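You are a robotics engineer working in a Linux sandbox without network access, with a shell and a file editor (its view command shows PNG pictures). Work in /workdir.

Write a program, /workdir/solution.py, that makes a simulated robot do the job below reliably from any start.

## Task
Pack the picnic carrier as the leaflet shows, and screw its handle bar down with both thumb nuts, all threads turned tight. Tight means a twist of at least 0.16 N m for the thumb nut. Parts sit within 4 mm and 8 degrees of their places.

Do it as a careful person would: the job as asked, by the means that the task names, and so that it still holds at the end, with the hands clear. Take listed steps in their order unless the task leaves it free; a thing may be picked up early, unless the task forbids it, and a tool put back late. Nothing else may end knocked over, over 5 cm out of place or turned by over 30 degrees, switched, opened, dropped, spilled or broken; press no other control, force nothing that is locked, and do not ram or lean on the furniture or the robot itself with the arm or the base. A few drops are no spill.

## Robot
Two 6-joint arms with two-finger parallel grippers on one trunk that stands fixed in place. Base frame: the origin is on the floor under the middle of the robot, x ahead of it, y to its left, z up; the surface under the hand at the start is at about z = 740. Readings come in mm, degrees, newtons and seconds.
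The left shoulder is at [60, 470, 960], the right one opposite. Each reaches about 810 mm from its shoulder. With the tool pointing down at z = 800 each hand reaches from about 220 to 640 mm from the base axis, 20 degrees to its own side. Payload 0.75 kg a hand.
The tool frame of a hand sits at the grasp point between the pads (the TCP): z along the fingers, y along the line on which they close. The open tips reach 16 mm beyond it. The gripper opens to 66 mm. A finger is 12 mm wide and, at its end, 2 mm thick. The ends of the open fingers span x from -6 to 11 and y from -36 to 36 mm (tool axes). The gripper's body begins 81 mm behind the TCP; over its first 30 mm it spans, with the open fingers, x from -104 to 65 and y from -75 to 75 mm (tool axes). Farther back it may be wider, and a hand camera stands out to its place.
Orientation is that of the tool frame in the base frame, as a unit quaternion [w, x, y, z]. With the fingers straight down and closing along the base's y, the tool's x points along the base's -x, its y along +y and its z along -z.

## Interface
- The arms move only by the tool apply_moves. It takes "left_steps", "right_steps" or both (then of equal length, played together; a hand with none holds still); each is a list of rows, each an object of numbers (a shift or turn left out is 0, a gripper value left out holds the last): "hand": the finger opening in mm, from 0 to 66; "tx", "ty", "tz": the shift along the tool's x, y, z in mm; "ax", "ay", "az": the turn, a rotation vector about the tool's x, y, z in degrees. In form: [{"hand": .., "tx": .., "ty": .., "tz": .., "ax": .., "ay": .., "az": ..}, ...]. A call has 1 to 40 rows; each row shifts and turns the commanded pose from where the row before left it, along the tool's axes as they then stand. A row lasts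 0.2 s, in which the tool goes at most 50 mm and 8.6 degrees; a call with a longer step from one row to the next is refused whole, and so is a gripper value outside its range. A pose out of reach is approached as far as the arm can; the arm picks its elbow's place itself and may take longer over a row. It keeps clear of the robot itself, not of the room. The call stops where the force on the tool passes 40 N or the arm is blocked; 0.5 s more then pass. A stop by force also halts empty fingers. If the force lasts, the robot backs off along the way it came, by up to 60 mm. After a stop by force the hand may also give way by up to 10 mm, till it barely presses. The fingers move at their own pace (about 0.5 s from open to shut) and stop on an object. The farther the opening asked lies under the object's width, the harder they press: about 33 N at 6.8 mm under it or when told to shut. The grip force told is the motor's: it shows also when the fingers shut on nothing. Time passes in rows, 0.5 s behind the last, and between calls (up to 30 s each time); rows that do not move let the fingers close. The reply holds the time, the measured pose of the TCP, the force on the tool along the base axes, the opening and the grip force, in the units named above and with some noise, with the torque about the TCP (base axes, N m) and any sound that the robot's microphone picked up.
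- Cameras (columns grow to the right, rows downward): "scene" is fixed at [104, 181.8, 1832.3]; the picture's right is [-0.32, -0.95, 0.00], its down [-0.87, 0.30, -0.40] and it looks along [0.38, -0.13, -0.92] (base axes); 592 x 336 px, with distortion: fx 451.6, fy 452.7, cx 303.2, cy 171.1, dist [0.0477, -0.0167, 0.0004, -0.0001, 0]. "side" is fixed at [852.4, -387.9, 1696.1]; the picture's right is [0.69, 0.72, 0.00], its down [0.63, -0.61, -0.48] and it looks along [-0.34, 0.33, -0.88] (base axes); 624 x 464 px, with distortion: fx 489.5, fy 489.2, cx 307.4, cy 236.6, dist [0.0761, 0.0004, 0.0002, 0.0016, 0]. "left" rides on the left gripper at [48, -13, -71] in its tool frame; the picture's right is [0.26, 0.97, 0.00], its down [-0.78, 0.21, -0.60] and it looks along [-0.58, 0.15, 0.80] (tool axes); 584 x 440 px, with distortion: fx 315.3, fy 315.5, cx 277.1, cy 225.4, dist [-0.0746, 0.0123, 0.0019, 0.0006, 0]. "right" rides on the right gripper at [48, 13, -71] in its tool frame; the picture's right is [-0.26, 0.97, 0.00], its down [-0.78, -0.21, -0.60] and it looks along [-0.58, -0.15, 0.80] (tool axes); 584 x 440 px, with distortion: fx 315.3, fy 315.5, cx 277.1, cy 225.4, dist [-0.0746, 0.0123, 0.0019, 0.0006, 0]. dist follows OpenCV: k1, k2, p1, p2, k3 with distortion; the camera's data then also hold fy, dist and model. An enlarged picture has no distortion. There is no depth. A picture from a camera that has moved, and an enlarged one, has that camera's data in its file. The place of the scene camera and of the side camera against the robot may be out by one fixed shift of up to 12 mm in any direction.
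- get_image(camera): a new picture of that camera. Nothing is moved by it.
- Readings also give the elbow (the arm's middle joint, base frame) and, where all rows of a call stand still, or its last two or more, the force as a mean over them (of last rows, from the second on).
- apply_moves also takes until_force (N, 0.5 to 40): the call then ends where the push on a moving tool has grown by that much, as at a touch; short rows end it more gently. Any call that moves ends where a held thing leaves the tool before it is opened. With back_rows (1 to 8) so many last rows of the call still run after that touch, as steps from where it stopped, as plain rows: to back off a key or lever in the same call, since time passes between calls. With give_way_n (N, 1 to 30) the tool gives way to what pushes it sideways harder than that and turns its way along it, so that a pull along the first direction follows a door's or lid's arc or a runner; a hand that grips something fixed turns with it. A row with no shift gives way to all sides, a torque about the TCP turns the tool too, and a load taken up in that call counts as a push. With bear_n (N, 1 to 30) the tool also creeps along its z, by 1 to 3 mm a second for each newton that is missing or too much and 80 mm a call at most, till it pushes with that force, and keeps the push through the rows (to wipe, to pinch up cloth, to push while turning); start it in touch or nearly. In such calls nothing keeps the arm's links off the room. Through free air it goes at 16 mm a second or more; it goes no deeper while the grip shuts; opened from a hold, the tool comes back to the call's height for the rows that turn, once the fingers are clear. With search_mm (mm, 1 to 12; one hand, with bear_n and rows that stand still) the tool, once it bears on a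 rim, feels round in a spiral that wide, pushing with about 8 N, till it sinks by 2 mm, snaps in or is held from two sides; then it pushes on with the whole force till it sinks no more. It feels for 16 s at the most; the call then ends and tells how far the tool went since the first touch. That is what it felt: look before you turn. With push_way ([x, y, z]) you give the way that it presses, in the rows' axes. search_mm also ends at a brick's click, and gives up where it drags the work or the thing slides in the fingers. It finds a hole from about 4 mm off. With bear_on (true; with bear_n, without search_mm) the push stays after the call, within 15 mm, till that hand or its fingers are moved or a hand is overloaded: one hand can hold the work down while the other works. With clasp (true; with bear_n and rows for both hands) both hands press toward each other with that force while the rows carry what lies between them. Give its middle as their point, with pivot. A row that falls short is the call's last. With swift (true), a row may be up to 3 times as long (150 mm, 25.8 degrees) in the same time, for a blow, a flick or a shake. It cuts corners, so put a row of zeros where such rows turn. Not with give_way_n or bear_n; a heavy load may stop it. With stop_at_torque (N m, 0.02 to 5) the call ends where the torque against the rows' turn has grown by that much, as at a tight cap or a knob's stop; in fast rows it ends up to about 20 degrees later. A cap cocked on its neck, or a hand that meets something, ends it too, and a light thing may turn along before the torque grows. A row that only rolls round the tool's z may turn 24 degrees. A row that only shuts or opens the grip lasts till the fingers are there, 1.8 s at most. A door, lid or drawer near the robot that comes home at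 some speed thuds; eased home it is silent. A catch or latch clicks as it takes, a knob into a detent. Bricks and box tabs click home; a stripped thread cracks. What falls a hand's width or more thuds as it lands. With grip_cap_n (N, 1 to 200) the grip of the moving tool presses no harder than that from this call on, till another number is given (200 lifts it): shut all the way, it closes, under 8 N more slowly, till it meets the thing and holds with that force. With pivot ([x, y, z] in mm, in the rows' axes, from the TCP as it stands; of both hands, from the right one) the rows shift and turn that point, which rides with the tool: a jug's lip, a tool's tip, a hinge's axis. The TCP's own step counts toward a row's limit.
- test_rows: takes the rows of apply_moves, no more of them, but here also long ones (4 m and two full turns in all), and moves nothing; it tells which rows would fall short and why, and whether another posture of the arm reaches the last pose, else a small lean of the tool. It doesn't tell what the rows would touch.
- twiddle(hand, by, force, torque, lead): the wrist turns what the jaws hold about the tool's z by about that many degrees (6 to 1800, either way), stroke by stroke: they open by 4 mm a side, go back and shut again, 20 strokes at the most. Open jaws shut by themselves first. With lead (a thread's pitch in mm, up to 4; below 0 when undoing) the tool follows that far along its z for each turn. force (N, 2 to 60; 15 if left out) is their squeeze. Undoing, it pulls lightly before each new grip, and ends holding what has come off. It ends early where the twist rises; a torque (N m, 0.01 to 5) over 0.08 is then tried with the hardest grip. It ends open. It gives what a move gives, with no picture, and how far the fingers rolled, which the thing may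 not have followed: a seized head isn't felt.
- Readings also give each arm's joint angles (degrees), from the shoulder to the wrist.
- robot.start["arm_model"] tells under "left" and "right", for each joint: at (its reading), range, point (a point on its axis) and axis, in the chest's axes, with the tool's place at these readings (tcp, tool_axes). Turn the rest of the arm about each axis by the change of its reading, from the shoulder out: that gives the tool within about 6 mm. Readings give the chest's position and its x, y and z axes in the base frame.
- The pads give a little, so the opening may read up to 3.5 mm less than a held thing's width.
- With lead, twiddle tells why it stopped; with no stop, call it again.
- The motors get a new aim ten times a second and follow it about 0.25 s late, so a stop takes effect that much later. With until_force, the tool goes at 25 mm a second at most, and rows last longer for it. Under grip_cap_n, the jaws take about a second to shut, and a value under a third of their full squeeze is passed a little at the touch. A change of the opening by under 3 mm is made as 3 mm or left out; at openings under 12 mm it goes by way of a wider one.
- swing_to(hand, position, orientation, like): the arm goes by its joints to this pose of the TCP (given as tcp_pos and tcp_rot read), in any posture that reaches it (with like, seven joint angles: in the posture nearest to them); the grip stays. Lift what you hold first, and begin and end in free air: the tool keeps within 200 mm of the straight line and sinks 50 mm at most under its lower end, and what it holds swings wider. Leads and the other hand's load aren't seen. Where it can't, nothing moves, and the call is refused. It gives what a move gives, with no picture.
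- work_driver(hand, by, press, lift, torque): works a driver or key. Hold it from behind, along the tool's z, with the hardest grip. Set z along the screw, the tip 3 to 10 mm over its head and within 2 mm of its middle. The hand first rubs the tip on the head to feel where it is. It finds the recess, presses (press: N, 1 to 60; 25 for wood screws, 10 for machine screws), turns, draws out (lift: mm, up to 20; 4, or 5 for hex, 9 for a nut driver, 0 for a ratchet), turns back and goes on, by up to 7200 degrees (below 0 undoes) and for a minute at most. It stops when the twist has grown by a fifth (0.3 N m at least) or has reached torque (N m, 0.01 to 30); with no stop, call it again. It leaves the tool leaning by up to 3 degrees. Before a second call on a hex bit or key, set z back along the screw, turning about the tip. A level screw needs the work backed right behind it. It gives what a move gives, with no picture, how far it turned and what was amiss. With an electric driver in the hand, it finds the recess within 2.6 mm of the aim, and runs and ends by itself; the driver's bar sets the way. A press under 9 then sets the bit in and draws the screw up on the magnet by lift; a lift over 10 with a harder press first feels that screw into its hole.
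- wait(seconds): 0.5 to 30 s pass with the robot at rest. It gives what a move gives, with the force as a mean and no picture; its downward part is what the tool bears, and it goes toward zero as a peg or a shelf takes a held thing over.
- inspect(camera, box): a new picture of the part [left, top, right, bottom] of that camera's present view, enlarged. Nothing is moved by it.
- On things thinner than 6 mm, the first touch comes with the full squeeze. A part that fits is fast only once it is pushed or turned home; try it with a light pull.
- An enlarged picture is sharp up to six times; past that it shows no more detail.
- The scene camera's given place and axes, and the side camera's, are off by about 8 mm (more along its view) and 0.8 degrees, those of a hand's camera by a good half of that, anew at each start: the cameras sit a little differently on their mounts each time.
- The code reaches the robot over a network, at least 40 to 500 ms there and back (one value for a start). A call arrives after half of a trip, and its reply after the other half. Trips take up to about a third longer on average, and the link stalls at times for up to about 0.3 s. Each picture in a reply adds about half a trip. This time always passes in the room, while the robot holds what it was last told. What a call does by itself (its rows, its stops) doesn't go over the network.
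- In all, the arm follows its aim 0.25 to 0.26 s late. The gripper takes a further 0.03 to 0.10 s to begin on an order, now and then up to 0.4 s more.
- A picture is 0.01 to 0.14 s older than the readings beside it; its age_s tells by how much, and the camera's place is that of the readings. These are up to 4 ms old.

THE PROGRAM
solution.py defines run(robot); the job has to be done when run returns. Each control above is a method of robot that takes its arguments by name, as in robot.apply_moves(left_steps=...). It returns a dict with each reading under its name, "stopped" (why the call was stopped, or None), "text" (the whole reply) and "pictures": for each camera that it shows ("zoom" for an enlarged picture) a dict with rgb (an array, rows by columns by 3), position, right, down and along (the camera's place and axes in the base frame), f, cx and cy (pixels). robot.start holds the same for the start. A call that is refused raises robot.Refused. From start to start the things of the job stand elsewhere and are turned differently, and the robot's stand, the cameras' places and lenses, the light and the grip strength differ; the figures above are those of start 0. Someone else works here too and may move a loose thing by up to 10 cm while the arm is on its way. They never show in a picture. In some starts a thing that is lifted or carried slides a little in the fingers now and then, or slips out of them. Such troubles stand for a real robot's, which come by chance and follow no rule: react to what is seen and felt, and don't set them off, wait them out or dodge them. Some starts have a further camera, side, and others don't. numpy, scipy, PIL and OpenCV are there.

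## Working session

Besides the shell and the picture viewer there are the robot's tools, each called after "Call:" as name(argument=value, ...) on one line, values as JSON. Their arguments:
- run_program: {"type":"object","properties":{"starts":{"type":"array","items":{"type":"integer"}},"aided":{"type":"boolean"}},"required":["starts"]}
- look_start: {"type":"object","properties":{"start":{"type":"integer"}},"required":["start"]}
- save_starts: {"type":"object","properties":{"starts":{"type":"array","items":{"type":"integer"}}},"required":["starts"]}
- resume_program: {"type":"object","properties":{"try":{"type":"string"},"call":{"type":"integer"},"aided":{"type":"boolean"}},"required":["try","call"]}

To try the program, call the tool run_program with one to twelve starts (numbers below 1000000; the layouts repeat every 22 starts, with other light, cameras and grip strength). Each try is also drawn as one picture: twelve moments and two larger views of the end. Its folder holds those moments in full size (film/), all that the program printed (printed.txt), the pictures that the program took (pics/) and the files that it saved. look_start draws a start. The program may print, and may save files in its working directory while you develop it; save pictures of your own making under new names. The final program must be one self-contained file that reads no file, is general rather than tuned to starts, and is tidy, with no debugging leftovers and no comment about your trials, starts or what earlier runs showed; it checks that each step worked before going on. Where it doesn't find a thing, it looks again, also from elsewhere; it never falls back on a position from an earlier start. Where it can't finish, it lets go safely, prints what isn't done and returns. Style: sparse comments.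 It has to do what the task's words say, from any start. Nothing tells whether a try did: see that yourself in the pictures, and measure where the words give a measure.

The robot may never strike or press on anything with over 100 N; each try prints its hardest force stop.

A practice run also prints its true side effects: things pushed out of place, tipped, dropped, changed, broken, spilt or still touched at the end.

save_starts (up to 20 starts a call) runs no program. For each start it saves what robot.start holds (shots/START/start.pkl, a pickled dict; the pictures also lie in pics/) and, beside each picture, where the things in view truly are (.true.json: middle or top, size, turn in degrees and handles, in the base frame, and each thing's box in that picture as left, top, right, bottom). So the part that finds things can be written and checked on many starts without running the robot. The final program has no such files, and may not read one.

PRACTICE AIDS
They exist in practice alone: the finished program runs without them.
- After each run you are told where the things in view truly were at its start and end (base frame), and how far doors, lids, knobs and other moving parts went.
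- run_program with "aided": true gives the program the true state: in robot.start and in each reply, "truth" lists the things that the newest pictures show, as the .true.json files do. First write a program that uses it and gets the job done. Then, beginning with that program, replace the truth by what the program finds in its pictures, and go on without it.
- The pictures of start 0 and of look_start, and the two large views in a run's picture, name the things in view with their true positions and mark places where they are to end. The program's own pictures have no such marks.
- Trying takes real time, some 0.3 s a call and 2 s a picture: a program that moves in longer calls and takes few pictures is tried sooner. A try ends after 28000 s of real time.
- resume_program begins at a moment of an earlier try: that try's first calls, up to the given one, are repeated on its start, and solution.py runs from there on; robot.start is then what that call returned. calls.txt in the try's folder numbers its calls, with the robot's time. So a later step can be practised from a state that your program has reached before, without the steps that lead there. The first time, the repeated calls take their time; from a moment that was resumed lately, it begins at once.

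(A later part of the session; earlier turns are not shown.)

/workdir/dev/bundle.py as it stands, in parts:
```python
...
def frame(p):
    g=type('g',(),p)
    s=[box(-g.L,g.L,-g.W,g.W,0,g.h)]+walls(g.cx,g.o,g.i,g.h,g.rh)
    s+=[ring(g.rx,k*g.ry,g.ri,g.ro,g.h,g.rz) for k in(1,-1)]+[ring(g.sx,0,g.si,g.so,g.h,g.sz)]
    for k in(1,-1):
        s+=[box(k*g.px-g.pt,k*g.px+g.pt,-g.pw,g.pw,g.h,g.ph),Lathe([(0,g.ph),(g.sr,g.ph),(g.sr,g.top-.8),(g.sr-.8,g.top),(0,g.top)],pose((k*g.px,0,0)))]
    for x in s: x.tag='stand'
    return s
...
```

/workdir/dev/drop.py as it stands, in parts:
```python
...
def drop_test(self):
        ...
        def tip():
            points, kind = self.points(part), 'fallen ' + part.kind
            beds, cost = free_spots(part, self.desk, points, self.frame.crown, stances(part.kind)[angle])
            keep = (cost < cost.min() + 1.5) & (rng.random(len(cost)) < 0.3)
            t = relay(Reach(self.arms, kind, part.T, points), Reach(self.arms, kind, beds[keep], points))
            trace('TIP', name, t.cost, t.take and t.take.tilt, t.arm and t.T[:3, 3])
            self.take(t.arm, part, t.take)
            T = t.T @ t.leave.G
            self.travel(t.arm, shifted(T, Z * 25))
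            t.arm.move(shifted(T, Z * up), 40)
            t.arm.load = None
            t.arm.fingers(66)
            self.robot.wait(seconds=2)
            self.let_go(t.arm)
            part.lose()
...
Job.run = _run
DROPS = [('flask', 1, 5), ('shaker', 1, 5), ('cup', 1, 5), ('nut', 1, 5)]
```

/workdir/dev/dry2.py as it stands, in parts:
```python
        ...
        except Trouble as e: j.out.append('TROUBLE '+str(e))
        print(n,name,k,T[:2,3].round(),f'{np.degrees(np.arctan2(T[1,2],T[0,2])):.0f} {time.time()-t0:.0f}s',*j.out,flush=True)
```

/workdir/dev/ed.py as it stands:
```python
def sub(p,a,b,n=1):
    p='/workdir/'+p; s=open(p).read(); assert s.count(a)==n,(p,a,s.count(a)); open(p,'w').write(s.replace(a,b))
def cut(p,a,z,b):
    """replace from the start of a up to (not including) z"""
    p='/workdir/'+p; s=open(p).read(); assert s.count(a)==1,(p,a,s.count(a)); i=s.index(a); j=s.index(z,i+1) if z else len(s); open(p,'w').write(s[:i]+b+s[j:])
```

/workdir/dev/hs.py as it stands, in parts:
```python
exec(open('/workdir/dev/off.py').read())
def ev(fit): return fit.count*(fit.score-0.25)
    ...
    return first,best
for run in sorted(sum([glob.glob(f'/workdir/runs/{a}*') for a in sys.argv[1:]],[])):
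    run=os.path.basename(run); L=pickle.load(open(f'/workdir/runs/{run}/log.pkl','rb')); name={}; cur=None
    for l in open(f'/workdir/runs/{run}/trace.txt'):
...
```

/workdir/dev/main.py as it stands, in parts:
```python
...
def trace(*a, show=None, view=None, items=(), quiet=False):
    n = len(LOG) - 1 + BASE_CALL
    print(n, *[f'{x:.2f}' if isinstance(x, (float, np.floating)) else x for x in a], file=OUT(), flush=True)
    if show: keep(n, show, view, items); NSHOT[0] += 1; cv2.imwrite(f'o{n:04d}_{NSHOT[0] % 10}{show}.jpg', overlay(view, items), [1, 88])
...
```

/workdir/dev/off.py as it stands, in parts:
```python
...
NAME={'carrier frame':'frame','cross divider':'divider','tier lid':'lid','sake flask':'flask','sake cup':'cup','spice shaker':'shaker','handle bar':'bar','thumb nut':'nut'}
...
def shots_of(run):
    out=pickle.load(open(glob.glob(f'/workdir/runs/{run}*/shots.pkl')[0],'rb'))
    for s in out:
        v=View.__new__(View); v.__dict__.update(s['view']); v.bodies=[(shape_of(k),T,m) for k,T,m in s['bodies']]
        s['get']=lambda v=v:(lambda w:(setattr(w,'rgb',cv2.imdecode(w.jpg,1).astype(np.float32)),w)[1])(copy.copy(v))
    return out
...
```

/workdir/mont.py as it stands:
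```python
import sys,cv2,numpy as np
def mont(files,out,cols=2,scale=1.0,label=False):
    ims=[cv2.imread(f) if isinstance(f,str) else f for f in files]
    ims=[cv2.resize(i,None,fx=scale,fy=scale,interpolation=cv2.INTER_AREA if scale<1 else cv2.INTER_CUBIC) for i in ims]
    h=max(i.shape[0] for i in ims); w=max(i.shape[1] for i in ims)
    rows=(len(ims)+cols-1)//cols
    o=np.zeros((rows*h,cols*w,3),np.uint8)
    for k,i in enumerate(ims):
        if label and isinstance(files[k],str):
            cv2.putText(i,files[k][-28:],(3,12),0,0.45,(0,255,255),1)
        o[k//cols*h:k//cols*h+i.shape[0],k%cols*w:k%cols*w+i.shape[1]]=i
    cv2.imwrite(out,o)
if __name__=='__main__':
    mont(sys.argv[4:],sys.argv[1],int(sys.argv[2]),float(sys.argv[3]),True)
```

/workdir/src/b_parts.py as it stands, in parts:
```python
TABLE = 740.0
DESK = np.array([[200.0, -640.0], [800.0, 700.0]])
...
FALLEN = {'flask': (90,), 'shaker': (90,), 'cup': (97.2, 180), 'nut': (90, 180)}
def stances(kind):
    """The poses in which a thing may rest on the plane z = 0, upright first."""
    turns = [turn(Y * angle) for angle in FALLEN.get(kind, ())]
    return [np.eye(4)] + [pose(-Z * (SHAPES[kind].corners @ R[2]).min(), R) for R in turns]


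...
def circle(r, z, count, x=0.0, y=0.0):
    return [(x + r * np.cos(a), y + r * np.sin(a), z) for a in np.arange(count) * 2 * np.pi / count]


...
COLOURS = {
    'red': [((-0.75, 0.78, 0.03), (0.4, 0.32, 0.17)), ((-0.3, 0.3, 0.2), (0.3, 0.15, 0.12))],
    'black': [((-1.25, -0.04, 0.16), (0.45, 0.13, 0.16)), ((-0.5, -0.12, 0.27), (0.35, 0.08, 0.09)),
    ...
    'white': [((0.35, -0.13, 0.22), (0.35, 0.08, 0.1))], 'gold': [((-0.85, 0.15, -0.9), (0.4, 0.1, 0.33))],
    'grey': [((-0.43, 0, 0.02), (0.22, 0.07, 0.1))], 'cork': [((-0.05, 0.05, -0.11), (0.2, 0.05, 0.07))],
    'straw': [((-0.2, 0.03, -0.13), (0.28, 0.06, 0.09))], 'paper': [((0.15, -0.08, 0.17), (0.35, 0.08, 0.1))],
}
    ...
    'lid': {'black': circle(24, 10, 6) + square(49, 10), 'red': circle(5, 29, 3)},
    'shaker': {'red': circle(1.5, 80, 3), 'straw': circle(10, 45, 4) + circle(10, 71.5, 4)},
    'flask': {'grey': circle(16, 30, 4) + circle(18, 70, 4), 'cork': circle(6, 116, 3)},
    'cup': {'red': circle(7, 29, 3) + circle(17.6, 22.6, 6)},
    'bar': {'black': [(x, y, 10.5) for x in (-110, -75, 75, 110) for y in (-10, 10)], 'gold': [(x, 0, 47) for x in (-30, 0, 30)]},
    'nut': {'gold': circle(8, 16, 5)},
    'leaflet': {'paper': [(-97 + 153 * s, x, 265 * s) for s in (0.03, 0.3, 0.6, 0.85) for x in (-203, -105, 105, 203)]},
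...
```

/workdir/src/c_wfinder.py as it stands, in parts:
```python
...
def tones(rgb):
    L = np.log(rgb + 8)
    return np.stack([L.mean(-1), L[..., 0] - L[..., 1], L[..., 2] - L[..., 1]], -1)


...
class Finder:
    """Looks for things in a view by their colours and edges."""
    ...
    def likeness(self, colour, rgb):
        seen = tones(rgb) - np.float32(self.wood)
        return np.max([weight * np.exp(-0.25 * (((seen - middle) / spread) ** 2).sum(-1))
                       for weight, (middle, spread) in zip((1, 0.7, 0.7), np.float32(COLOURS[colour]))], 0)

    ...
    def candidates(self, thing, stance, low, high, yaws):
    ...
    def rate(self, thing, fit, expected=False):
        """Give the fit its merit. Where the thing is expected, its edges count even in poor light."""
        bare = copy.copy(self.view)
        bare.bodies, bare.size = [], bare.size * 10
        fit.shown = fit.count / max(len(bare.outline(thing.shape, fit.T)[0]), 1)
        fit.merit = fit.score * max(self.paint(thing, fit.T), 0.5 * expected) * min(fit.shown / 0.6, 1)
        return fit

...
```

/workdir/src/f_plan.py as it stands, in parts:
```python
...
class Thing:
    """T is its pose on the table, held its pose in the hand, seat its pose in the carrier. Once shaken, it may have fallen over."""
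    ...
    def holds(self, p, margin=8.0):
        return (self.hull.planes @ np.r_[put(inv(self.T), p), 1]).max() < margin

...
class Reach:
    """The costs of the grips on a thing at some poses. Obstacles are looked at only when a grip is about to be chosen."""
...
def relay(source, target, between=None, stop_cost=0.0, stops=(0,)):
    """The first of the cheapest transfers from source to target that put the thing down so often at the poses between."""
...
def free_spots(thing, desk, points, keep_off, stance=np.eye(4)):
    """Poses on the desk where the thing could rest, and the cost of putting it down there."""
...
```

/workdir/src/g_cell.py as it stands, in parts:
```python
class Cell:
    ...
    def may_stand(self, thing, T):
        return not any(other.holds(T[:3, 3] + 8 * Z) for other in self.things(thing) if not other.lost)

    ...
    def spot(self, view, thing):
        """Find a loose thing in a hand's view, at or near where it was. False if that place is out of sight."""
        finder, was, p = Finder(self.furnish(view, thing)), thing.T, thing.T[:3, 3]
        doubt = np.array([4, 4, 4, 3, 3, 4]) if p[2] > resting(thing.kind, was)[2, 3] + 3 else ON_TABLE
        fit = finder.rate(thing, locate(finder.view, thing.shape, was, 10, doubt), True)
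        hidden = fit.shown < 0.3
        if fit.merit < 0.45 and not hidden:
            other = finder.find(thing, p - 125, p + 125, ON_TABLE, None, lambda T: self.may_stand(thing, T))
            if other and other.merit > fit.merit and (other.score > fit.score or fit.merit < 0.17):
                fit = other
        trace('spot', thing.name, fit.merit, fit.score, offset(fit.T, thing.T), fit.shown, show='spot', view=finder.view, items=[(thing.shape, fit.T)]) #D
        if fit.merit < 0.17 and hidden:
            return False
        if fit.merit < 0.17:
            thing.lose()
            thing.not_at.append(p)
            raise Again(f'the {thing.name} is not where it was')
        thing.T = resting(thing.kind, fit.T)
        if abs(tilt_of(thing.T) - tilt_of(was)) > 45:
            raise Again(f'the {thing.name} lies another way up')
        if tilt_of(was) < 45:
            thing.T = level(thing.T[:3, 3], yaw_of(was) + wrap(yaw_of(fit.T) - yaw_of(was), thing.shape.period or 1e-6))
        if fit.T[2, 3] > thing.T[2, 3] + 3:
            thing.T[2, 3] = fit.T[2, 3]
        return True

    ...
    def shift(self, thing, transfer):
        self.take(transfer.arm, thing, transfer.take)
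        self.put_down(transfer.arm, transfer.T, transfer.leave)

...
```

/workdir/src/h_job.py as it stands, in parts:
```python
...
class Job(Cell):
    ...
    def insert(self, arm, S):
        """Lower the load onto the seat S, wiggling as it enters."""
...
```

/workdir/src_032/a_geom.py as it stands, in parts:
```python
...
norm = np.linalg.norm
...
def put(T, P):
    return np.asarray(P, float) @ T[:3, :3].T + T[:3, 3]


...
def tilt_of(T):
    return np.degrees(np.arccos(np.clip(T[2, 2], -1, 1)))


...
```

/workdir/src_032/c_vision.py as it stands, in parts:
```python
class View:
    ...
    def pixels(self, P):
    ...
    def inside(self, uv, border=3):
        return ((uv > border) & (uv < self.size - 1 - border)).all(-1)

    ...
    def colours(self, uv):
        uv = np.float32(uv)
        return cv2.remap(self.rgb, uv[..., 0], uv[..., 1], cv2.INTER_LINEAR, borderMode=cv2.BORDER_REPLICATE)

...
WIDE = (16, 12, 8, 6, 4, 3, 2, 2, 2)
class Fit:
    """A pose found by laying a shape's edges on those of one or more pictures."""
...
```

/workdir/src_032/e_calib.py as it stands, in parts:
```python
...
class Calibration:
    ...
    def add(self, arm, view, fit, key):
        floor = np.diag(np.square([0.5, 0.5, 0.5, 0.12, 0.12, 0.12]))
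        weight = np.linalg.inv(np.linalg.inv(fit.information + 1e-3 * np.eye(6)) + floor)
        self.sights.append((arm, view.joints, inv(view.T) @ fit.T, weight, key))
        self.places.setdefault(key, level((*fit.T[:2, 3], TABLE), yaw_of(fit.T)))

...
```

View /tmp/m.png

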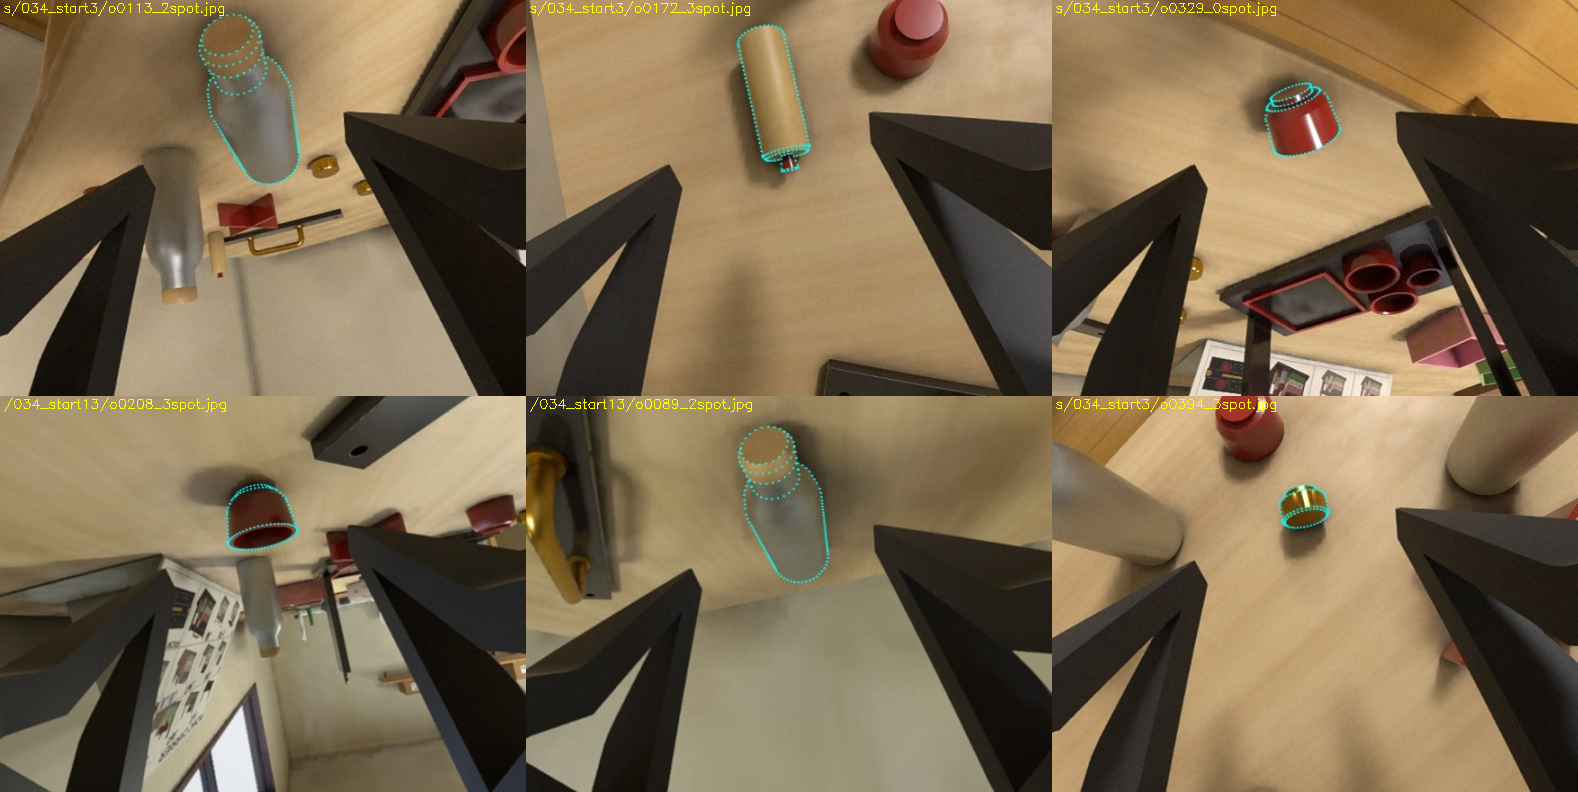

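```bash
cd /workdir && cat > dev/col.py <<'E'
exec(open('/workdir/dev/off.py').read())
for run in ('034_start3','034_start13','032_start13','032_start18'):
    L=pickle.load(open(f'/workdir/runs/{run}/log.pkl','rb'))
    for s in shots_of(run):
        if s['show'] not in('search','spot'): continue
        tr=[x for n in range(s['n']-8,s['n']+1) for x in L[n][2].get('truth',[]) if x['tilt']>60][-1:]
        for x in tr:
            name=NAME[x['name']]; th=Thing(name); v=s['get'](); F=Finder(v); th.shaken=True
            c=np.array(x['centre'],float)
            if not v.inside(v.pixels(c),20): continue
            best=None
            for S in stances(name)[1:]:
                for T in F.candidates(th,S,c-70,c+70,range(0,360,10) if abs(S[2,2])<.5 else [0]):
                    f=F.rate(th,Fit([(v,th.shape)],T,np.array([15,15,6,.5,.5,6]),None,WIDE))
                    if norm(put(f.T,Z*th.height/2)-c)<15 and (best is None or f.score>best.score): best=f
            if best is None: print(run,s['n'],s['show'],name,x['tilt'],'none'); continue
            out=''
            for col,P in th.marks.items():
                rgb=v.colours(v.pixels(put(best.T,P))[None])[0]; t=tones(rgb)-F.wood
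                out+=f' {col} {F.likeness(col,rgb).mean():.2f} {np.median(t,0)} {t.std(0)}'
            print(run,s['n'],s['show'],name,x['tilt'],f'{best.score:.2f} {best.merit:.2f}',out)
E
python3 dev/col.py
```

```text
034_start3 73 search flask 90 0.49 0.24  grey 0.27 [-0.31 -0.12  0.21] [0.14 0.03 0.07] cork 0.71 [-0.28  0.06 -0.12] [0.03 0.01 0.01]
034_start3 83 search flask 90 0.66 0.26  grey 0.35 [-0.18 -0.1   0.2 ] [0.48 0.06 0.11] cork 0.43 [-0.24  0.05 -0.04] [0.1  0.1  0.17]
034_start3 85 search flask 90 0.69 0.36  grey 0.40 [-0.39 -0.1   0.17] [0.35 0.05 0.1 ] cork 0.63 [-0.29  0.08 -0.09] [0.13 0.03 0.04]
034_start3 89 search flask 90 0.56 0.20  grey 0.38 [-0.32  0.01 -0.04] [0.44 0.1  0.17] cork 0.34 [-0.4   0.07 -0.12] [0.28 0.05 0.06]
034_start3 91 search flask 90 0.53 0.22  grey 0.37 [-0.22 -0.1   0.22] [0.41 0.05 0.11] cork 0.45 [-0.32  0.08 -0.11] [0.2  0.04 0.06]
034_start3 96 search flask 90 0.33 0.13  grey 0.15 [-0.79 -0.01  0.1 ] [0.66 0.1  0.36] cork 0.63 [-0.26  0.08 -0.14] [0.06 0.03 0.04]
034_start3 101 search flask 90 none
034_start3 113 spot flask 90 none
034_start3 158 search shaker 90 0.46 0.25  red 0.28 [-0.58  0.08 -0.04] [0.01 0.01 0.01] straw 0.79 [-0.18  0.01 -0.14] [0.25 0.04 0.04]
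034_start3 168 search shaker 90 0.64 0.29  red 0.52 [-0.91  0.31 -0.06] [0.   0.03 0.  ] straw 0.39 [-0.81  0.1  -0.21] [0.4  0.25 0.11]
034_start3 170 search shaker 90 0.65 0.38  red 0.38 [-0.72  0.39 -0.16] [0.29 0.13 0.07] straw 0.80 [ 0.01  0.01 -0.11] [0.14 0.02 0.03]
034_start3 172 spot shaker 90 0.63 0.26  red 0.20 [-0.36  0.04  0.03] [0.03 0.02 0.  ] straw 0.61 [-0.44  0.04 -0.13] [0.29 0.03 0.15]
034_start3 217 search cup 97 0.57 0.33  red 0.58 [-0.56  0.32  0.01] [0.21 0.19 0.1 ]
034_start3 219 spot cup 97 0.84 0.55  red 0.65 [-0.69  0.57  0.  ] [0.64 0.21 0.09]
034_start3 233 spot cup 96 0.34 0.21  red 0.63 [-1.07  0.73 -0.  ] [0.17 0.34 0.06]
034_start3 247 search cup 96 0.52 0.39  red 0.74 [-1.    0.79  0.  ] [0.25 0.25 0.11]
034_start3 249 spot cup 96 0.60 0.37  red 0.62 [-1.02  0.43 -0.03] [0.2  0.21 0.05]
034_start3 261 search cup 96 0.53 0.41  red 0.77 [-0.94  0.78  0.04] [0.23 0.24 0.09]
034_start3 271 search cup 96 0.43 0.20  red 0.47 [-1.27  0.62 -0.08] [0.19 0.25 0.08]
034_start3 273 search cup 96 0.41 0.22  red 0.52 [-0.97  0.52 -0.05] [0.37 0.31 0.06]
034_start3 279 search cup 96 0.40 0.26  red 0.64 [-1.03  0.65  0.05] [0.39 0.21 0.11]
034_start3 284 search cup 96 0.32 0.17  red 0.52 [-0.69  0.87 -0.  ] [0.58 0.37 0.09]
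034_start3 287 search cup 96 0.46 0.28  red 0.60 [-0.98  0.51 -0.03] [0.5  0.27 0.12]
034_start3 307 spot cup 96 0.41 0.20  red 0.66 [-0.96  0.61 -0.07] [0.17 0.23 0.06]
034_start3 322 spot cup 96 0.64 0.34  red 0.56 [-1.21  0.67 -0.06] [0.2  0.17 0.07]
034_start3 325 spot cup 96 0.44 0.28  red 0.62 [-1.1   0.87 -0.02] [0.23 0.31 0.08]
034_start3 329 spot cup 96 0.65 0.33  red 0.51 [-0.87  0.25 -0.07] [0.12 0.26 0.08]
034_start3 344 spot cup 96 0.59 0.27  red 0.46 [-0.94  0.36 -0.12] [0.32 0.28 0.09]
034_start3 346 spot cup 96 none
034_start3 389 search nut 90 0.48 0.24  gold 0.49 [-0.75  0.12 -0.69] [0.25 0.09 0.51]
034_start3 391 spot nut 90 0.65 0.40  gold 0.61 [-1.02  0.19 -0.48] [0.02 0.03 0.06]
034_start3 394 spot nut 90 0.68 0.40  gold 0.59 [-1.26  0.25 -0.77] [0.08 0.02 0.1 ]
034_start13 73 search flask 90 0.58 0.26  grey 0.61 [-0.39 -0.07  0.08] [0.31 0.04 0.09] cork 0.27 [-0.35  0.11 -0.19] [0.01 0.01 0.01]
034_start13 83 search flask 90 0.63 0.26  grey 0.60 [-0.38 -0.09  0.11] [0.05 0.03 0.03] cork 0.23 [-0.39  0.11 -0.19] [0.01 0.   0.01]
034_start13 85 search flask 90 0.37 0.18  grey 0.27 [-0.1  -0.11  0.24] [0.3  0.06 0.1 ] cork 0.73 [-0.03  0.04 -0.1 ] [0.08 0.02 0.06]
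034_start13 87 search flask 90 0.53 0.40  grey 0.58 [-0.34 -0.06  0.13] [0.08 0.05 0.09] cork 0.93 [-0.06  0.04 -0.09] [0.03 0.   0.02]
034_start13 89 spot flask 90 0.54 0.25  grey 0.38 [-0.18 -0.08  0.13] [0.06 0.02 0.05] cork 0.53 [-0.15  0.12 -0.18] [0.01 0.01 0.01]
034_start13 133 search shaker 90 none
034_start13 135 spot shaker 90 0.44 0.17  red 0.44 [-1.22  0.53 -0.19] [0.03 0.01 0.03] straw 0.35 [-1.02  0.11 -0.29] [0.44 0.16 0.13]
034_start13 182 search cup 180 0.47 0.15  red 0.32 [-1.7   0.82 -0.1 ] [0.48 0.33 0.08]
034_start13 196 search cup 180 0.78 0.13  red 0.16 [-1.72  0.98 -0.08] [0.77 0.47 0.1 ]
034_start13 206 search cup 180 0.63 0.41  red 0.65 [-0.72  0.62 -0.04] [0.32 0.32 0.06]
034_start13 208 spot cup 180 0.39 0.14  red 0.36 [-1.3   0.67 -0.08] [0.47 0.34 0.11]
034_start13 225 spot cup 97 0.67 0.48  red 0.72 [-0.73  0.48  0.05] [0.2  0.15 0.05]
034_start13 227 spot cup 97 0.51 0.22  red 0.44 [-1.05  0.5  -0.02] [0.54 0.26 0.14]
034_start13 269 search nut 90 0.61 0.46  gold 0.75 [-0.96  0.25 -0.92] [0.05 0.01 0.08]
034_start13 271 spot nut 90 0.50 0.30  gold 0.59 [-0.93  0.26 -1.21] [0.05 0.01 0.02]
032_start13 329 search flask 90 0.28 0.15  grey 0.32 [-0.15 -0.13  0.28] [0.28 0.07 0.12] cork 0.72 [-0.2   0.04 -0.05] [0.05 0.01 0.02]
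032_start13 339 search flask 90 0.42 0.08  grey 0.20 [-0.32 -0.12  0.26] [0.2  0.04 0.08] cork 0.19 [-0.4   0.12 -0.18] [0.01 0.01 0.02]
032_start13 341 search flask 90 0.24 0.13  grey 0.22 [-0.08 -0.12  0.23] [0.28 0.05 0.09] cork 0.83 [-0.22  0.05 -0.11] [0.06 0.01 0.02]
032_start13 345 search flask 90 0.54 0.31  grey 0.31 [-0.26 -0.1   0.21] [0.37 0.07 0.13] cork 0.82 [-0.11  0.07 -0.13] [0.1  0.02 0.04]
032_start13 347 search flask 90 0.40 0.11  grey 0.17 [ 0.02 -0.15  0.28] [0.3  0.05 0.1 ] cork 0.40 [-0.12  0.    0.05] [0.1  0.04 0.09]
032_start13 350 search flask 90 none
032_start13 352 search flask 90 none
032_start13 355 search flask 90 none
032_start13 362 search flask 90 none
032_start13 364 search flask 90 none
032_start18 429 spot shaker 90 0.67 0.38  red 0.44 [-0.69  0.33  0.22] [0.43 0.17 0.15] straw 0.70 [ 0.04 -0.01 -0.09] [0.18 0.02 0.04]
032_start18 441 search shaker 90 0.66 0.33  red 0.31 [-0.5   0.08  0.1 ] [0.05 0.02 0.03] straw 0.69 [-0.34  0.01 -0.09] [0.23 0.04 0.04]
032_start18 451 search shaker 90 0.45 0.15  red 0.20 [-1.57  0.7  -0.23] [0.02 0.03 0.02] straw 0.45 [-0.54  0.04 -0.17] [0.61 0.11 0.11]
032_start18 453 search shaker 90 0.63 0.35  red 0.44 [-1.07  0.24  0.  ] [0.33 0.11 0.09] straw 0.68 [-0.17  0.01 -0.1 ] [0.27 0.03 0.07]
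032_start18 459 search shaker 90 0.65 0.22  red 0.10 [-1.31 -0.05  0.12] [0.01 0.01 0.05] straw 0.36 [-0.71  0.03 -0.12] [0.4  0.05 0.11]
032_start18 461 search shaker 90 0.71 0.47  red 0.15 [-0.35  0.02 -0.14] [0.05 0.   0.01] straw 0.64 [-0.29  0.01 -0.14] [0.27 0.04 0.09]
032_start18 466 search shaker 90 none
032_start18 474 search shaker 90 none
032_start18 488 search shaker 90 0.66 0.32  red 0.30 [-0.51  0.07  0.1 ] [0.04 0.02 0.03] straw 0.67 [-0.35  0.01 -0.07] [0.22 0.04 0.03]
032_start18 498 search shaker 90 0.46 0.15  red 0.22 [-1.56  0.64 -0.22] [0.03 0.02 0.03] straw 0.45 [-0.56  0.04 -0.18] [0.61 0.09 0.12]
032_start18 500 search shaker 90 0.61 0.34  red 0.41 [-0.98  0.2  -0.01] [0.23 0.06 0.08] straw 0.71 [-0.2   0.02 -0.11] [0.24 0.02 0.07]
032_start18 506 search shaker 90 0.36 0.14  red 0.17 [-0.16  0.04 -0.05] [0.11 0.03 0.02] straw 0.58 [-0.26  0.01 -0.13] [0.33 0.04 0.09]
032_start18 508 search shaker 90 0.68 0.41  red 0.13 [-0.29  0.02 -0.15] [0.04 0.01 0.02] straw 0.64 [-0.26  0.   -0.13] [0.27 0.04 0.08]
032_start18 513 search shaker 90 none
032_start18 521 search shaker 90 none
```

```bash
cd /workdir && cat > /tmp/e.py <<'E'
import sys; sys.path.insert(0,'/workdir/dev')
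from ed import *
b='src/b_parts.py'
sub(b,"""'red': [((-0.75, 0.78, 0.03), (0.4, 0.32, 0.17)), ((-0.3, 0.3, 0.2), (0.3, 0.15, 0.12))],""",
"""'red': [((-0.75, 0.78, 0.03), (0.4, 0.32, 0.17)), ((-0.3, 0.3, 0.2), (0.3, 0.15, 0.12)), ((-1.7, 0.9, -0.1), (0.4, 0.3, 0.1))],""")
sub(b,"""    'grey': [((-0.43, 0, 0.02), (0.22, 0.07, 0.1))], 'cork': [((-0.05, 0.05, -0.11), (0.2, 0.05, 0.07))],
""","""    'grey': [((-0.43, 0, 0.02), (0.22, 0.07, 0.1)), ((-0.28, -0.11, 0.2), (0.28, 0.06, 0.09))],
    'cork': [((-0.12, 0.06, -0.12), (0.22, 0.05, 0.07))],
""")
sub(b,"""{'red': circle(1.5, 80, 3), 'straw': circle(10, 45, 4) + circle(10, 71.5, 4)}""","""{'red': circle(1.5, 78, 3), 'straw': circle(8, 40, 4) + circle(9, 66, 4)}""")
sub(b,"""{'grey': circle(16, 30, 4) + circle(18, 70, 4), 'cork': circle(6, 116, 3)}""","""{'grey': circle(14, 30, 4) + circle(16, 68, 4), 'cork': circle(6, 113, 3)}""")
sub(b,"""{'red': circle(7, 29, 3) + circle(17.6, 22.6, 6)}""","""{'red': circle(7, 26, 3) + circle(15.5, 18, 6)}""")
sub(b,"""{'gold': circle(8, 16, 5)}""","""{'gold': circle(8, 13, 5)}""")
g='src/g_cell.py'
sub(g,"""        return not any(other.holds(T[:3, 3] + 8 * Z) for other""","""        middle = np.r_[put(T, Z * thing.height / 2)[:2], TABLE + 8]
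        return not any(other.holds(middle) for other""")
sub(g,"""        if fit.merit < 0.45 and not hidden:""","""        if (fit.merit < 0.45 or thing.shaken and thing.kind in FALLEN) and not hidden:""")
cut('dev/drop.py',"            beds, cost =","            trace('TIP'","""            beds, cost = free_spots(part, self.desk, points, self.frame.crown, stances(part.kind)[1])
            if angle == 2 and tilt_of(part.T) < 45:
                t = relay(Reach(self.arms, kind, part.T, points), Reach(self.arms, kind, free_spots(part, self.desk, points, self.frame.crown, stances(part.kind)[2])[0], points), Reach(self.arms, kind, beds, points), cost, (1,))
                part.shaken = True
                self.shift(part, t)
            beds, cost = free_spots(part, self.desk, points, self.frame.crown, stances(part.kind)[angle])
            keep = (cost < cost.min() + 1.5) & (rng.random(len(cost)) < 0.3)
            t = relay(Reach(self.arms, kind, part.T, points), Reach(self.arms, kind, beds[keep], points))
""")
sub('dev/drop.py',"DROPS = [('flask', 1, 5), ('shaker', 1, 5), ('cup', 1, 5), ('nut', 1, 5)]","DROPS = [('nut', 2, 1), ('flask', 1, 50), ('shaker', 1, 50), ('cup', 1, 60), ('nut', 1, 70)]")
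E
python3 /tmp/e.py; cat > dev/fs.py <<'E'
exec(open('/workdir/dev/off.py').read())
# upright merit, rival stances at the same place, and false likenesses, in the first overview
for run in sorted(sum([glob.glob(f'/workdir/runs/{a}*') for a in sys.argv[1:]],[])):
    run=os.path.basename(run); S=[s for s in shots_of(run) if s['show']=='search' and 40<s['n']<50]
    if not S: continue
    s=S[0]; v=s['get'](); F=Finder(v); out=''; t0=time.time()
    things=[]
    for n,T,*_ in s['things']: t=Thing(n,T); things.append(t)
    seen=set()
    for th in things:
        if th.kind not in FALLEN or th.kind in seen: continue
        seen.add(th.kind)
        w=copy.copy(v); w.bodies=v.bodies+[(o.shape,o.T,1.) for o in things if o is not th]; F.view=w
        fits=[[F.rate(th,Fit([(w,th.shape)],T,np.array([15,15,6,.5,.5,6]),None,WIDE)) for T in F.candidates(th,St,*DESK,range(0,360,10) if abs(St[2,2])<.5 else [0])] for St in stances(th.kind)]
        mid=lambda T:np.r_[put(T,Z*th.height/2)[:2],TABLE+8]
        ok=lambda f:not any(o.holds(mid(f.T)) for o in things if o is not th)
        near=lambda f:norm(mid(f.T)-mid(th.T))<45
        out+=f' | {th.kind} '+' '.join(f'{max([f.merit for f in fs if near(f)],default=0):.2f}' for fs in fits)+' false '+' '.join(f'{max([f.merit for f in fs if not near(f) and ok(f)],default=0):.2f}' for fs in fits)
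    print(run,out,f'{time.time()-t0:.0f}s',flush=True)
E
(timeout 550 python3 dev/fs.py 030 031_start8 031_start9 031_start10 > /tmp/a.txt 2>&1 & timeout 550 python3 dev/fs.py 032 031_start14 031_start15 > /tmp/b.txt 2>&1; wait); cat /tmp/a.txt /tmp/b.txt;  ./build.sh dev - dev/drop.py
```

```text
030_start1  | shaker 0.38 0.15 false 0.06 0.21 | flask 0.48 0.19 false 0.25 0.16 | cup 0.48 0.30 0.27 false 0.28 0.33 0.27 | nut 0.55 0.00 0.38 false 0.00 0.00 0.00 20s
030_start2  | shaker 0.43 0.00 false 0.08 0.19 | flask 0.48 0.20 false 0.00 0.13 | cup 0.43 0.42 0.33 false 0.00 0.00 0.00 | nut 0.54 0.35 0.33 false 0.00 0.00 0.00 18s
030_start4  | shaker 0.41 0.00 false 0.00 0.26 | flask 0.42 0.14 false 0.00 0.14 | cup 0.47 0.35 0.35 false 0.00 0.00 0.00 | nut 0.61 0.00 0.45 false 0.00 0.00 0.00 18s
030_start5  | shaker 0.43 0.18 false 0.13 0.22 | flask 0.45 0.24 false 0.14 0.17 | cup 0.54 0.45 0.34 false 0.00 0.00 0.00 | nut 0.58 0.38 0.42 false 0.00 0.00 0.00 17s
030_start6  | shaker 0.49 0.00 false 0.14 0.25 | flask 0.53 0.20 false 0.00 0.18 | cup 0.49 0.38 0.55 false 0.00 0.00 0.00 | nut 0.69 0.00 0.48 false 0.00 0.00 0.00 16s
030_start7  | shaker 0.45 0.15 false 0.00 0.15 | flask 0.46 0.00 false 0.13 0.16 | cup 0.52 0.33 0.35 false 0.00 0.00 0.00 | nut 0.51 0.00 0.33 false 0.00 0.00 0.00 16s
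031_start10  | shaker 0.42 0.13 false 0.10 0.16 | flask 0.41 0.24 false 0.00 0.12 | cup 0.49 0.31 0.43 false 0.00 0.00 0.00 | nut 0.52 0.24 0.36 false 0.00 0.00 0.00 18s
031_start8  | shaker 0.39 0.12 false 0.00 0.19 | flask 0.51 0.18 false 0.00 0.08 | cup 0.55 0.30 0.46 false 0.00 0.00 0.00 | nut 0.45 0.00 0.31 false 0.00 0.00 0.00 16s
031_start9  | shaker 0.45 0.13 false 0.00 0.03 | flask 0.46 0.00 false 0.00 0.13 | cup 0.60 0.36 0.45 false 0.00 0.00 0.00 | nut 0.57 0.35 0.34 false 0.30 0.00 0.23 13s
031_start14  | shaker 0.42 0.00 false 0.00 0.15 | flask 0.49 0.17 false 0.10 0.14 | cup 0.46 0.34 0.45 false 0.35 0.23 0.34 | nut 0.63 0.00 0.41 false 0.00 0.00 0.00 19s
031_start15  | shaker 0.48 0.23 false 0.10 0.19 | flask 0.49 0.12 false 0.00 0.16 | cup 0.51 0.37 0.36 false 0.00 0.00 0.00 | nut 0.47 0.34 0.36 false 0.00 0.00 0.00 20s
032_start11  | shaker 0.47 0.17 false 0.06 0.07 | flask 0.42 0.00 false 0.00 0.06 | cup 0.42 0.31 0.43 false 0.00 0.00 0.00 | nut 0.52 0.00 0.31 false 0.00 0.00 0.00 20s
032_start12  | shaker 0.40 0.00 false 0.00 0.14 | flask 0.52 0.12 false 0.29 0.11 | cup 0.53 0.33 0.49 false 0.00 0.00 0.00 | nut 0.53 0.30 0.33 false 0.00 0.00 0.00 16s
032_start13  | shaker 0.48 0.15 false 0.07 0.17 | flask 0.49 0.00 false 0.10 0.15 | cup 0.42 0.27 0.56 false 0.00 0.00 0.00 | nut 0.51 0.00 0.38 false 0.00 0.00 0.00 17s
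032_start16  | shaker 0.43 0.25 false 0.00 0.16 | flask 0.40 0.19 false 0.16 0.13 | cup 0.48 0.32 0.30 false 0.00 0.00 0.00 | nut 0.53 0.00 0.34 false 0.00 0.00 0.00 19s
032_start17  | shaker 0.42 0.00 false 0.14 0.20 | flask 0.49 0.17 false 0.00 0.18 | cup 0.56 0.48 0.44 false 0.00 0.00 0.00 | nut 0.46 0.24 0.25 false 0.00 0.00 0.00 15s
032_start18  | shaker 0.48 0.24 false 0.06 0.15 | flask 0.53 0.14 false 0.09 0.20 | cup 0.49 0.33 0.33 false 0.00 0.00 0.00 | nut 0.46 0.00 0.34 false 0.28 0.00 0.20 15s
032_start19  | shaker 0.35 0.00 false 0.00 0.16 | flask 0.51 0.21 false 0.07 0.04 | cup 0.41 0.30 0.30 false 0.00 0.00 0.00 | nut 0.49 0.00 0.29 false 0.25 0.00 0.15 16s
032_start9  | shaker 0.44 0.10 false 0.00 0.08 | flask 0.46 0.00 false 0.00 0.12 | cup 0.60 0.36 0.45 false 0.00 0.00 0.00 | nut 0.57 0.37 0.35 false 0.30 0.00 0.23 14s
```

Call:
run_program(starts=[5,18], aided=true)

```text
start 5: the program ran to its end; ended at 406 s after 190 calls; force stops 0; side effects: none; picture: runs/035_start5/film.png
truly, at the start (base frame, mm): carrier frame middle [463.0, 0.0, 836.0], turned 104.0 degrees; green tier middle [680.0, 508.0, 763.0], turned -36.0 degrees; white tier middle [358.0, 448.0, 763.0], turned 28.0 degrees; pink tier middle [664.0, 265.0, 763.0], turned -120.0 degrees; cross divider middle [308.0, -252.0, 755.0], turned -3.0 degrees; tier lid middle [351.0, 265.0, 754.0], turned 148.0 degrees; sake flask middle [480.0, -191.0, 798.0], turned -116.0 degrees; sake cup middle [637.0, -122.0, 754.0], turned -180.0 degrees; sake flask middle [529.0, -286.0, 798.0], turned 6.0 degrees; sake cup middle [291.0, -39.0, 754.0], turned 113.0 degrees; spice shaker middle [397.0, -193.0, 780.0], turned 43.0 degrees; handle bar middle [550.0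, -394.0, 765.0], turned 7.0 degrees; thumb nut middle [421.0, -319.0, 748.0], turned 103.0 degrees; thumb nut middle [593.0, -188.0, 748.0], turned 105.0 degrees
truly, at the end (base frame, mm): carrier frame middle [463.0, 0.0, 836.0], turned 104.0 degrees; green tier middle [680.0, 508.0, 763.0], turned -36.0 degrees; white tier middle [358.0, 448.0, 763.0], turned 28.0 degrees; pink tier middle [664.0, 265.0, 763.0], turned -120.0 degrees; cross divider middle [308.0, -252.0, 755.0], turned -3.0 degrees; tier lid middle [351.0, 265.0, 754.0], turned 148.0 degrees; sake flask middle [334.0, -111.0, 798.0], turned -176.0 degrees; sake cup middle [637.0, -122.0, 754.0], turned -180.0 degrees; sake flask middle [529.0, -286.0, 798.0], turned 6.0 degrees; sake cup middle [291.0, -39.0, 754.0], turned 113.0 degrees; spice shaker middle [605.0, -322.0, 780.0], turned -14.0 degrees; handle bar middle [550.0, -394.0, 765.0], turned 7.0 degrees; thumb nut middle [275.0, 68.0, 748.0], turned 151.0 degrees; thumb nut middle [593.0, -188.0, 748.0], turned 105.0 degrees; leaflet middle [804.0, -61.0, 873.0], turned -84.0 degrees
AttributeError("'NoneType' object has no attribute 'G'")
END []

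start 18: the program ran to its end; ended at 641 s after 368 calls; force stops 0; side effects: none; picture: runs/035_start18/film.png
truly, at the start (base frame, mm): carrier frame middle [440.0, 19.0, 836.0], turned 0.0 degrees; green tier middle [710.0, 406.0, 763.0], turned -113.0 degrees; white tier middle [493.0, 476.0, 763.0], turned 91.0 degrees; pink tier middle [579.0, 211.0, 763.0], turned 115.0 degrees; cross divider middle [320.0, -211.0, 755.0], turned 107.0 degrees; tier lid middle [351.0, 276.0, 754.0], turned -60.0 degrees; sake flask middle [643.0, 81.0, 798.0], turned -142.0 degrees; sake cup middle [495.0, -104.0, 754.0], turned -64.0 degrees; sake flask middle [487.0, -200.0, 798.0], turned -159.0 degrees; sake cup middle [628.0, -90.0, 754.0], turned -44.0 degrees; spice shaker middle [631.0, -278.0, 780.0], turned -107.0 degrees; handle bar middle [461.0, -372.0, 765.0], turned -14.0 degrees; thumb nut middle [280.0, -84.0, 748.0], turned 77.0 degrees; thumb nut middle [413.0, -100.0, 748.0], turned 81.0 degrees
truly, at the end (base frame, mm): carrier frame middle [440.0, 19.0, 836.0], turned 0.0 degrees; green tier middle [710.0, 406.0, 763.0], turned -113.0 degrees; white tier middle [493.0, 476.0, 763.0], turned 91.0 degrees; pink tier middle [579.0, 211.0, 763.0], turned 115.0 degrees; cross divider middle [320.0, -211.0, 755.0], turned 107.0 degrees; tier lid middle [351.0, 276.0, 754.0], turned -60.0 degrees; sake flask middle [643.0, 81.0, 798.0], turned -142.0 degrees; sake cup middle [492.0, -284.0, 754.0], turned 103.0 degrees; sake flask middle [402.0, -282.0, 798.0], turned 109.0 degrees; sake cup middle [628.0, -90.0, 754.0], turned -44.0 degrees; spice shaker middle [309.0, -403.0, 780.0], turned 101.0 degrees; handle bar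 middle [461.0, -372.0, 765.0], turned -14.0 degrees; thumb nut middle [344.0, -135.0, 748.0], turned 29.0 degrees; thumb nut middle [493.0, -195.0, 748.0], turned -105.0 degrees
FINISHED real 333
END []
```

```bash
cd /workdir && for r in 5 18; do sed -n '/surveyed/,$p' runs/035_start$r/trace.txt | grep -v "searched\|register\|near\|held\|took\|down\|^  \|None None" | cut -c1-110; done; python3 - <<'E'
import pickle
for r in (5,18):
    L=pickle.load(open(f'/workdir/runs/035_start{r}/log.pkl','rb')); last=None
    for n,(_,_,x) in enumerate(L):
        t=[(t['name'][-5:],t['centre'],t['tilt']) for t in x.get('truth',[]) if t['tilt']>20 and t['centre'][2]<775]
        if t and t!=last: print(r,n,t); last=t
E
```

```text
===== 46 surveyed real 57
48 spot nut 0.31 0.61 [ 0.54 -0.41 -0.03 -0.   -0.    0.  ] 1.00
63 spot nut 0.29 0.53 [-2.71 -0.1  -0.03  0.    0.    0.63] 1.00
63 TIP nut 8.15 132.00 [275.   67.9 756. ]
65 spot nut 0.31 0.62 [-0.03 -0.12 -0.01  0.   -0.   -0.64] 1.00
===== 78 dropped nut real 99
90 search nut 0.59 [276.68  69.01 739.98]
90 STOOD nut [276.68  69.01 740.  ] 0.00
90 TIP flask 8.15 42.00 [ 275.  -352.1  762. ]
92 spot flask 0.41 0.55 [ 0.32 -0.29  0.11 -0.01  0.01  0.01] 1.00
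===== 105 dropped flask real 121
117 search flask 0.21 [ 275.4  -352.46  761.97]
127 search flask 0.43 [ 274.01 -353.84  763.34]
127 stand up flask 90.00 2.36 0 54.00
129 spot flask 0.39 0.57 [ 1.45 -0.28 -0.01  0.   -0.    0.02] 1.00
143 spot flask 0.23 0.45 [ 0.17 -0.34  0.52  0.    0.    0.02] 1.00
143 STOOD flask [ 335.91 -112.2   740.  ] 0.00
143 TIP shaker 2.06 48.00 [ 335.   -382.1   754.06]
146 spot shaker 0.36 0.66 [-1.16  1.07  0.07  0.   -0.   -0.  ] 1.00
===== 160 dropped shaker real 177
172 search shaker 0.47 [ 335.18 -379.25  753.6 ]
172 stand up shaker 90.00 2.04 0 48.00
174 spot shaker 0.51 0.60 [ 0.88 -0.75  0.01  0.   -0.    0.09] 1.00
190 spot shaker 0.22 0.44 [-0.97  1.28  0.19 -0.    0.01  0.  ] 0.99
190 STOOD shaker [ 606.35 -321.01  740.  ] 0.00
Traceback (most recent call last):
AttributeError: 'NoneType' object has no attribute 'G'
===== 56 surveyed real 62
58 spot nut 0.29 0.58 [-0.55 -0.1  -0.05  0.   -0.   -0.  ] 1.00
75 spot nut 0.31 0.40 [-0.22 -0.6  -0.01 -0.   -0.   -0.42] 1.00
75 TIP nut 7.52 132.00 [ 346.5  -132.89  756.  ]
77 spot nut 0.32 0.48 [ 1.41 -1.59 -0.03  0.    0.   -0.44] 1.00
===== 91 dropped nut real 106
103 search nut 0.41 [ 349.11 -133.82  740.09]
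103 STOOD nut [ 349.12 -133.84  740.  ] 0.00
103 TIP flask 2.16 48.00 [ 406.5  -222.89  762.  ]
105 spot flask 0.37 0.57 [-0.38  0.18  0.34  0.01  0.01 -0.  ] 1.00
===== 117 dropped flask real 126
129 search flask 0.30 [ 404.53 -224.93  762.47]
139 search flask 0.45 [ 406.28 -223.34  763.01]
139 stand up flask 90.00 1.97 0 42.00
141 spot flask 0.32 0.63 [ 0.59  0.9  -0.17  0.    0.01 -0.41] 1.00
155 spot flask 0.42 0.53 [ 0.09  0.52 -0.03 -0.01 -0.   -0.  ] 1.00
155 STOOD flask [ 408.37 -281.18  740.  ] 0.00
155 TIP shaker 2.58 42.00 [ 586.5  -312.89  754.06]
157 spot shaker 0.25 0.38 [-1.25  0.08 -0.03  0.   -0.01 -0.01] 1.00
===== 180 dropped shaker real 178
192 search shaker 0.41 [ 584.61 -312.34  753.47]
192 stand up shaker 90.00 1.61 0 54.00
194 spot shaker 0.37 0.43 [-0.46 -0.5   0.02  0.    0.   -0.21] 1.00
212 spot shaker 0.33 0.45 [ 0.52  0.19  0.   -0.    0.01  0.  ] 1.00
212 STOOD shaker [ 316.96 -402.79  740.  ] 0.00
212 TIP cup 3.22 42.00 [ 556.5  -252.89  761.38]
214 spot cup 0.37 0.58 [ 0.37  0.51 -0.01 -0.   -0.    0.07] 1.00
===== 226 dropped cup real 215
248 search cup 0.49 [ 538.54 -220.12  768.05]
248 stand up cup 180.00 13.83 1 132.00
250 spot cup 0.29 0.52 [-1.6  -0.7  -0.08  0.   -0.   -0.  ] 1.00
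267 spot cup 0.33 0.46 [ 3.55  1.54  0.02  0.01  0.   -2.21] 1.00
267 stand up cup 97.20 9.21 1 70.00
269 spot cup 0.48 0.55 [-0.17  0.31 -0.02 -0.   -0.    1.53] 1.00
284 spot cup 0.44 0.55 [ 1.77  1.29 -0.08  0.01  0.01  0.46] 1.00
284 stand up cup 97.20 2.23 0 42.00
287 spot cup 0.37 0.54 [-0.86 -1.28  0.   -0.   -0.    0.1 ] 1.00
305 spot cup 0.37 0.50 [-0.44 -0.89 -0.16  0.    0.    0.05] 1.00
305 STOOD cup [ 498.85 -281.93  740.  ] 0.00
305 TIP nut 2.37 48.00 [ 436.5  -222.89  753.5 ]
307 spot nut 0.34 0.68 [-0.01  1.07 -0.03 -0.   -0.    0.  ] 1.00
===== 322 dropped nut real 295
334 search nut 0.31 [ 437.07 -222.89  740.35]
344 search nut 0.38 [ 433.18 -207.53  752.73]
344 stand up nut 90.00 10.76 1 110.00
346 spot nut 0.45 0.64 [ -0.94 -18.98  -0.01   0.     0.   179.43] 1.00
346 AGAIN the nut stands elsewhere
347 stand up nut 90.00 1.98 0 48.00
349 spot nut 0.38 0.46 [-0.08 -0.28 -0.02 -0.   -0.    0.93] 1.00
365 spot nut 0.38 0.38 [-0.12 -0.42 -0.03  0.    0.   -0.  ] 1.00
366 STOOD nut [ 497.68 -192.43  740.  ] 0.00
5 57 [('b nut', [394.0, -343.0, 758.0], 90)]
5 58 [('b nut', [394.0, -343.0, 753.0], 90)]
5 60 [('b nut', [391.0, -343.0, 754.0], 90)]
5 61 [('b nut', [391.0, -343.0, 753.0], 90)]
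5 70 [('b nut', [392.0, -343.0, 753.0], 90)]
5 71 [('b nut', [392.0, -343.0, 754.0], 90)]
5 72 [('b nut', [273.0, 65.0, 769.0], 179)]
5 73 [('b nut', [275.0, 67.0, 748.0], 180)]
5 74 [('b nut', [275.0, 68.0, 748.0], 180)]
5 101 [('flask', [333.0, -353.0, 762.0], 90), ('b nut', [275.0, 68.0, 748.0], 180)]
5 135 [('b nut', [275.0, 68.0, 748.0], 180)]
5 156 [('haker', [355.0, -345.0, 754.0], 90), ('b nut', [275.0, 68.0, 748.0], 180)]
5 182 [('b nut', [275.0, 68.0, 748.0], 180)]
18 69 [('b nut', [333.0, -399.0, 760.0], 90)]
18 70 [('b nut', [334.0, -398.0, 753.0], 90)]
18 83 [('b nut', [335.0, -398.0, 753.0], 90)]
18 85 [('b nut', [339.0, -134.0, 765.0], 174)]
18 86 [('b nut', [344.0, -135.0, 748.0], 180)]
18 113 [('flask', [448.0, -255.0, 762.0], 90), ('b nut', [344.0, -135.0, 748.0], 180)]
18 145 [('flask', [450.0, -253.0, 762.0], 90), ('b nut', [344.0, -135.0, 748.0], 180)]
18 147 [('b nut', [344.0, -135.0, 748.0], 180)]
18 176 [('haker', [558.0, -281.0, 754.0], 90), ('b nut', [344.0, -135.0, 748.0], 180)]
18 202 [('haker', [558.0, -280.0, 754.0], 90), ('b nut', [344.0, -135.0, 748.0], 180)]
18 204 [('b nut', [344.0, -135.0, 748.0], 180)]
18 222 [('e cup', [532.0, -222.0, 755.0], 180), ('b nut', [344.0, -135.0, 748.0], 180)]
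18 223 [('e cup', [532.0, -222.0, 754.0], 180), ('b nut', [344.0, -135.0, 748.0], 180)]
18 257 [('e cup', [531.0, -223.0, 755.0], 179), ('b nut', [344.0, -135.0, 748.0], 180)]
18 259 [('b nut', [344.0, -135.0, 748.0], 180)]
18 261 [('e cup', [512.0, -213.0, 766.0], 98), ('b nut', [344.0, -135.0, 748.0], 180)]
18 262 [('e cup', [514.0, -212.0, 760.0], 97), ('b nut', [344.0, -135.0, 748.0], 180)]
18 264 [('e cup', [517.0, -211.0, 760.0], 97), ('b nut', [344.0, -135.0, 748.0], 180)]
18 265 [('e cup', [518.0, -210.0, 759.0], 97), ('b nut', [344.0, -135.0, 748.0], 180)]
18 274 [('e cup', [519.0, -209.0, 759.0], 98), ('b nut', [344.0, -135.0, 748.0], 180)]
18 276 [('b nut', [344.0, -135.0, 748.0], 180)]
18 278 [('e cup', [513.0, -212.0, 766.0], 98), ('b nut', [344.0, -135.0, 748.0], 180)]
18 279 [('e cup', [514.0, -212.0, 759.0], 97), ('b nut', [344.0, -135.0, 748.0], 180)]
18 280 [('e cup', [515.0, -212.0, 760.0], 97), ('b nut', [344.0, -135.0, 748.0], 180)]
18 281 [('e cup', [516.0, -211.0, 760.0], 97), ('b nut', [344.0, -135.0, 748.0], 180)]
18 295 [('e cup', [516.0, -211.0, 759.0], 96), ('b nut', [344.0, -135.0, 748.0], 180)]
18 297 [('b nut', [344.0, -135.0, 748.0], 180)]
18 318 [('b nut', [344.0, -135.0, 748.0], 180), ('b nut', [427.0, -220.0, 754.0], 90)]
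18 355 [('b nut', [344.0, -135.0, 748.0], 180), ('b nut', [428.0, -220.0, 753.0], 90)]
18 357 [('b nut', [344.0, -135.0, 748.0], 180)]
```

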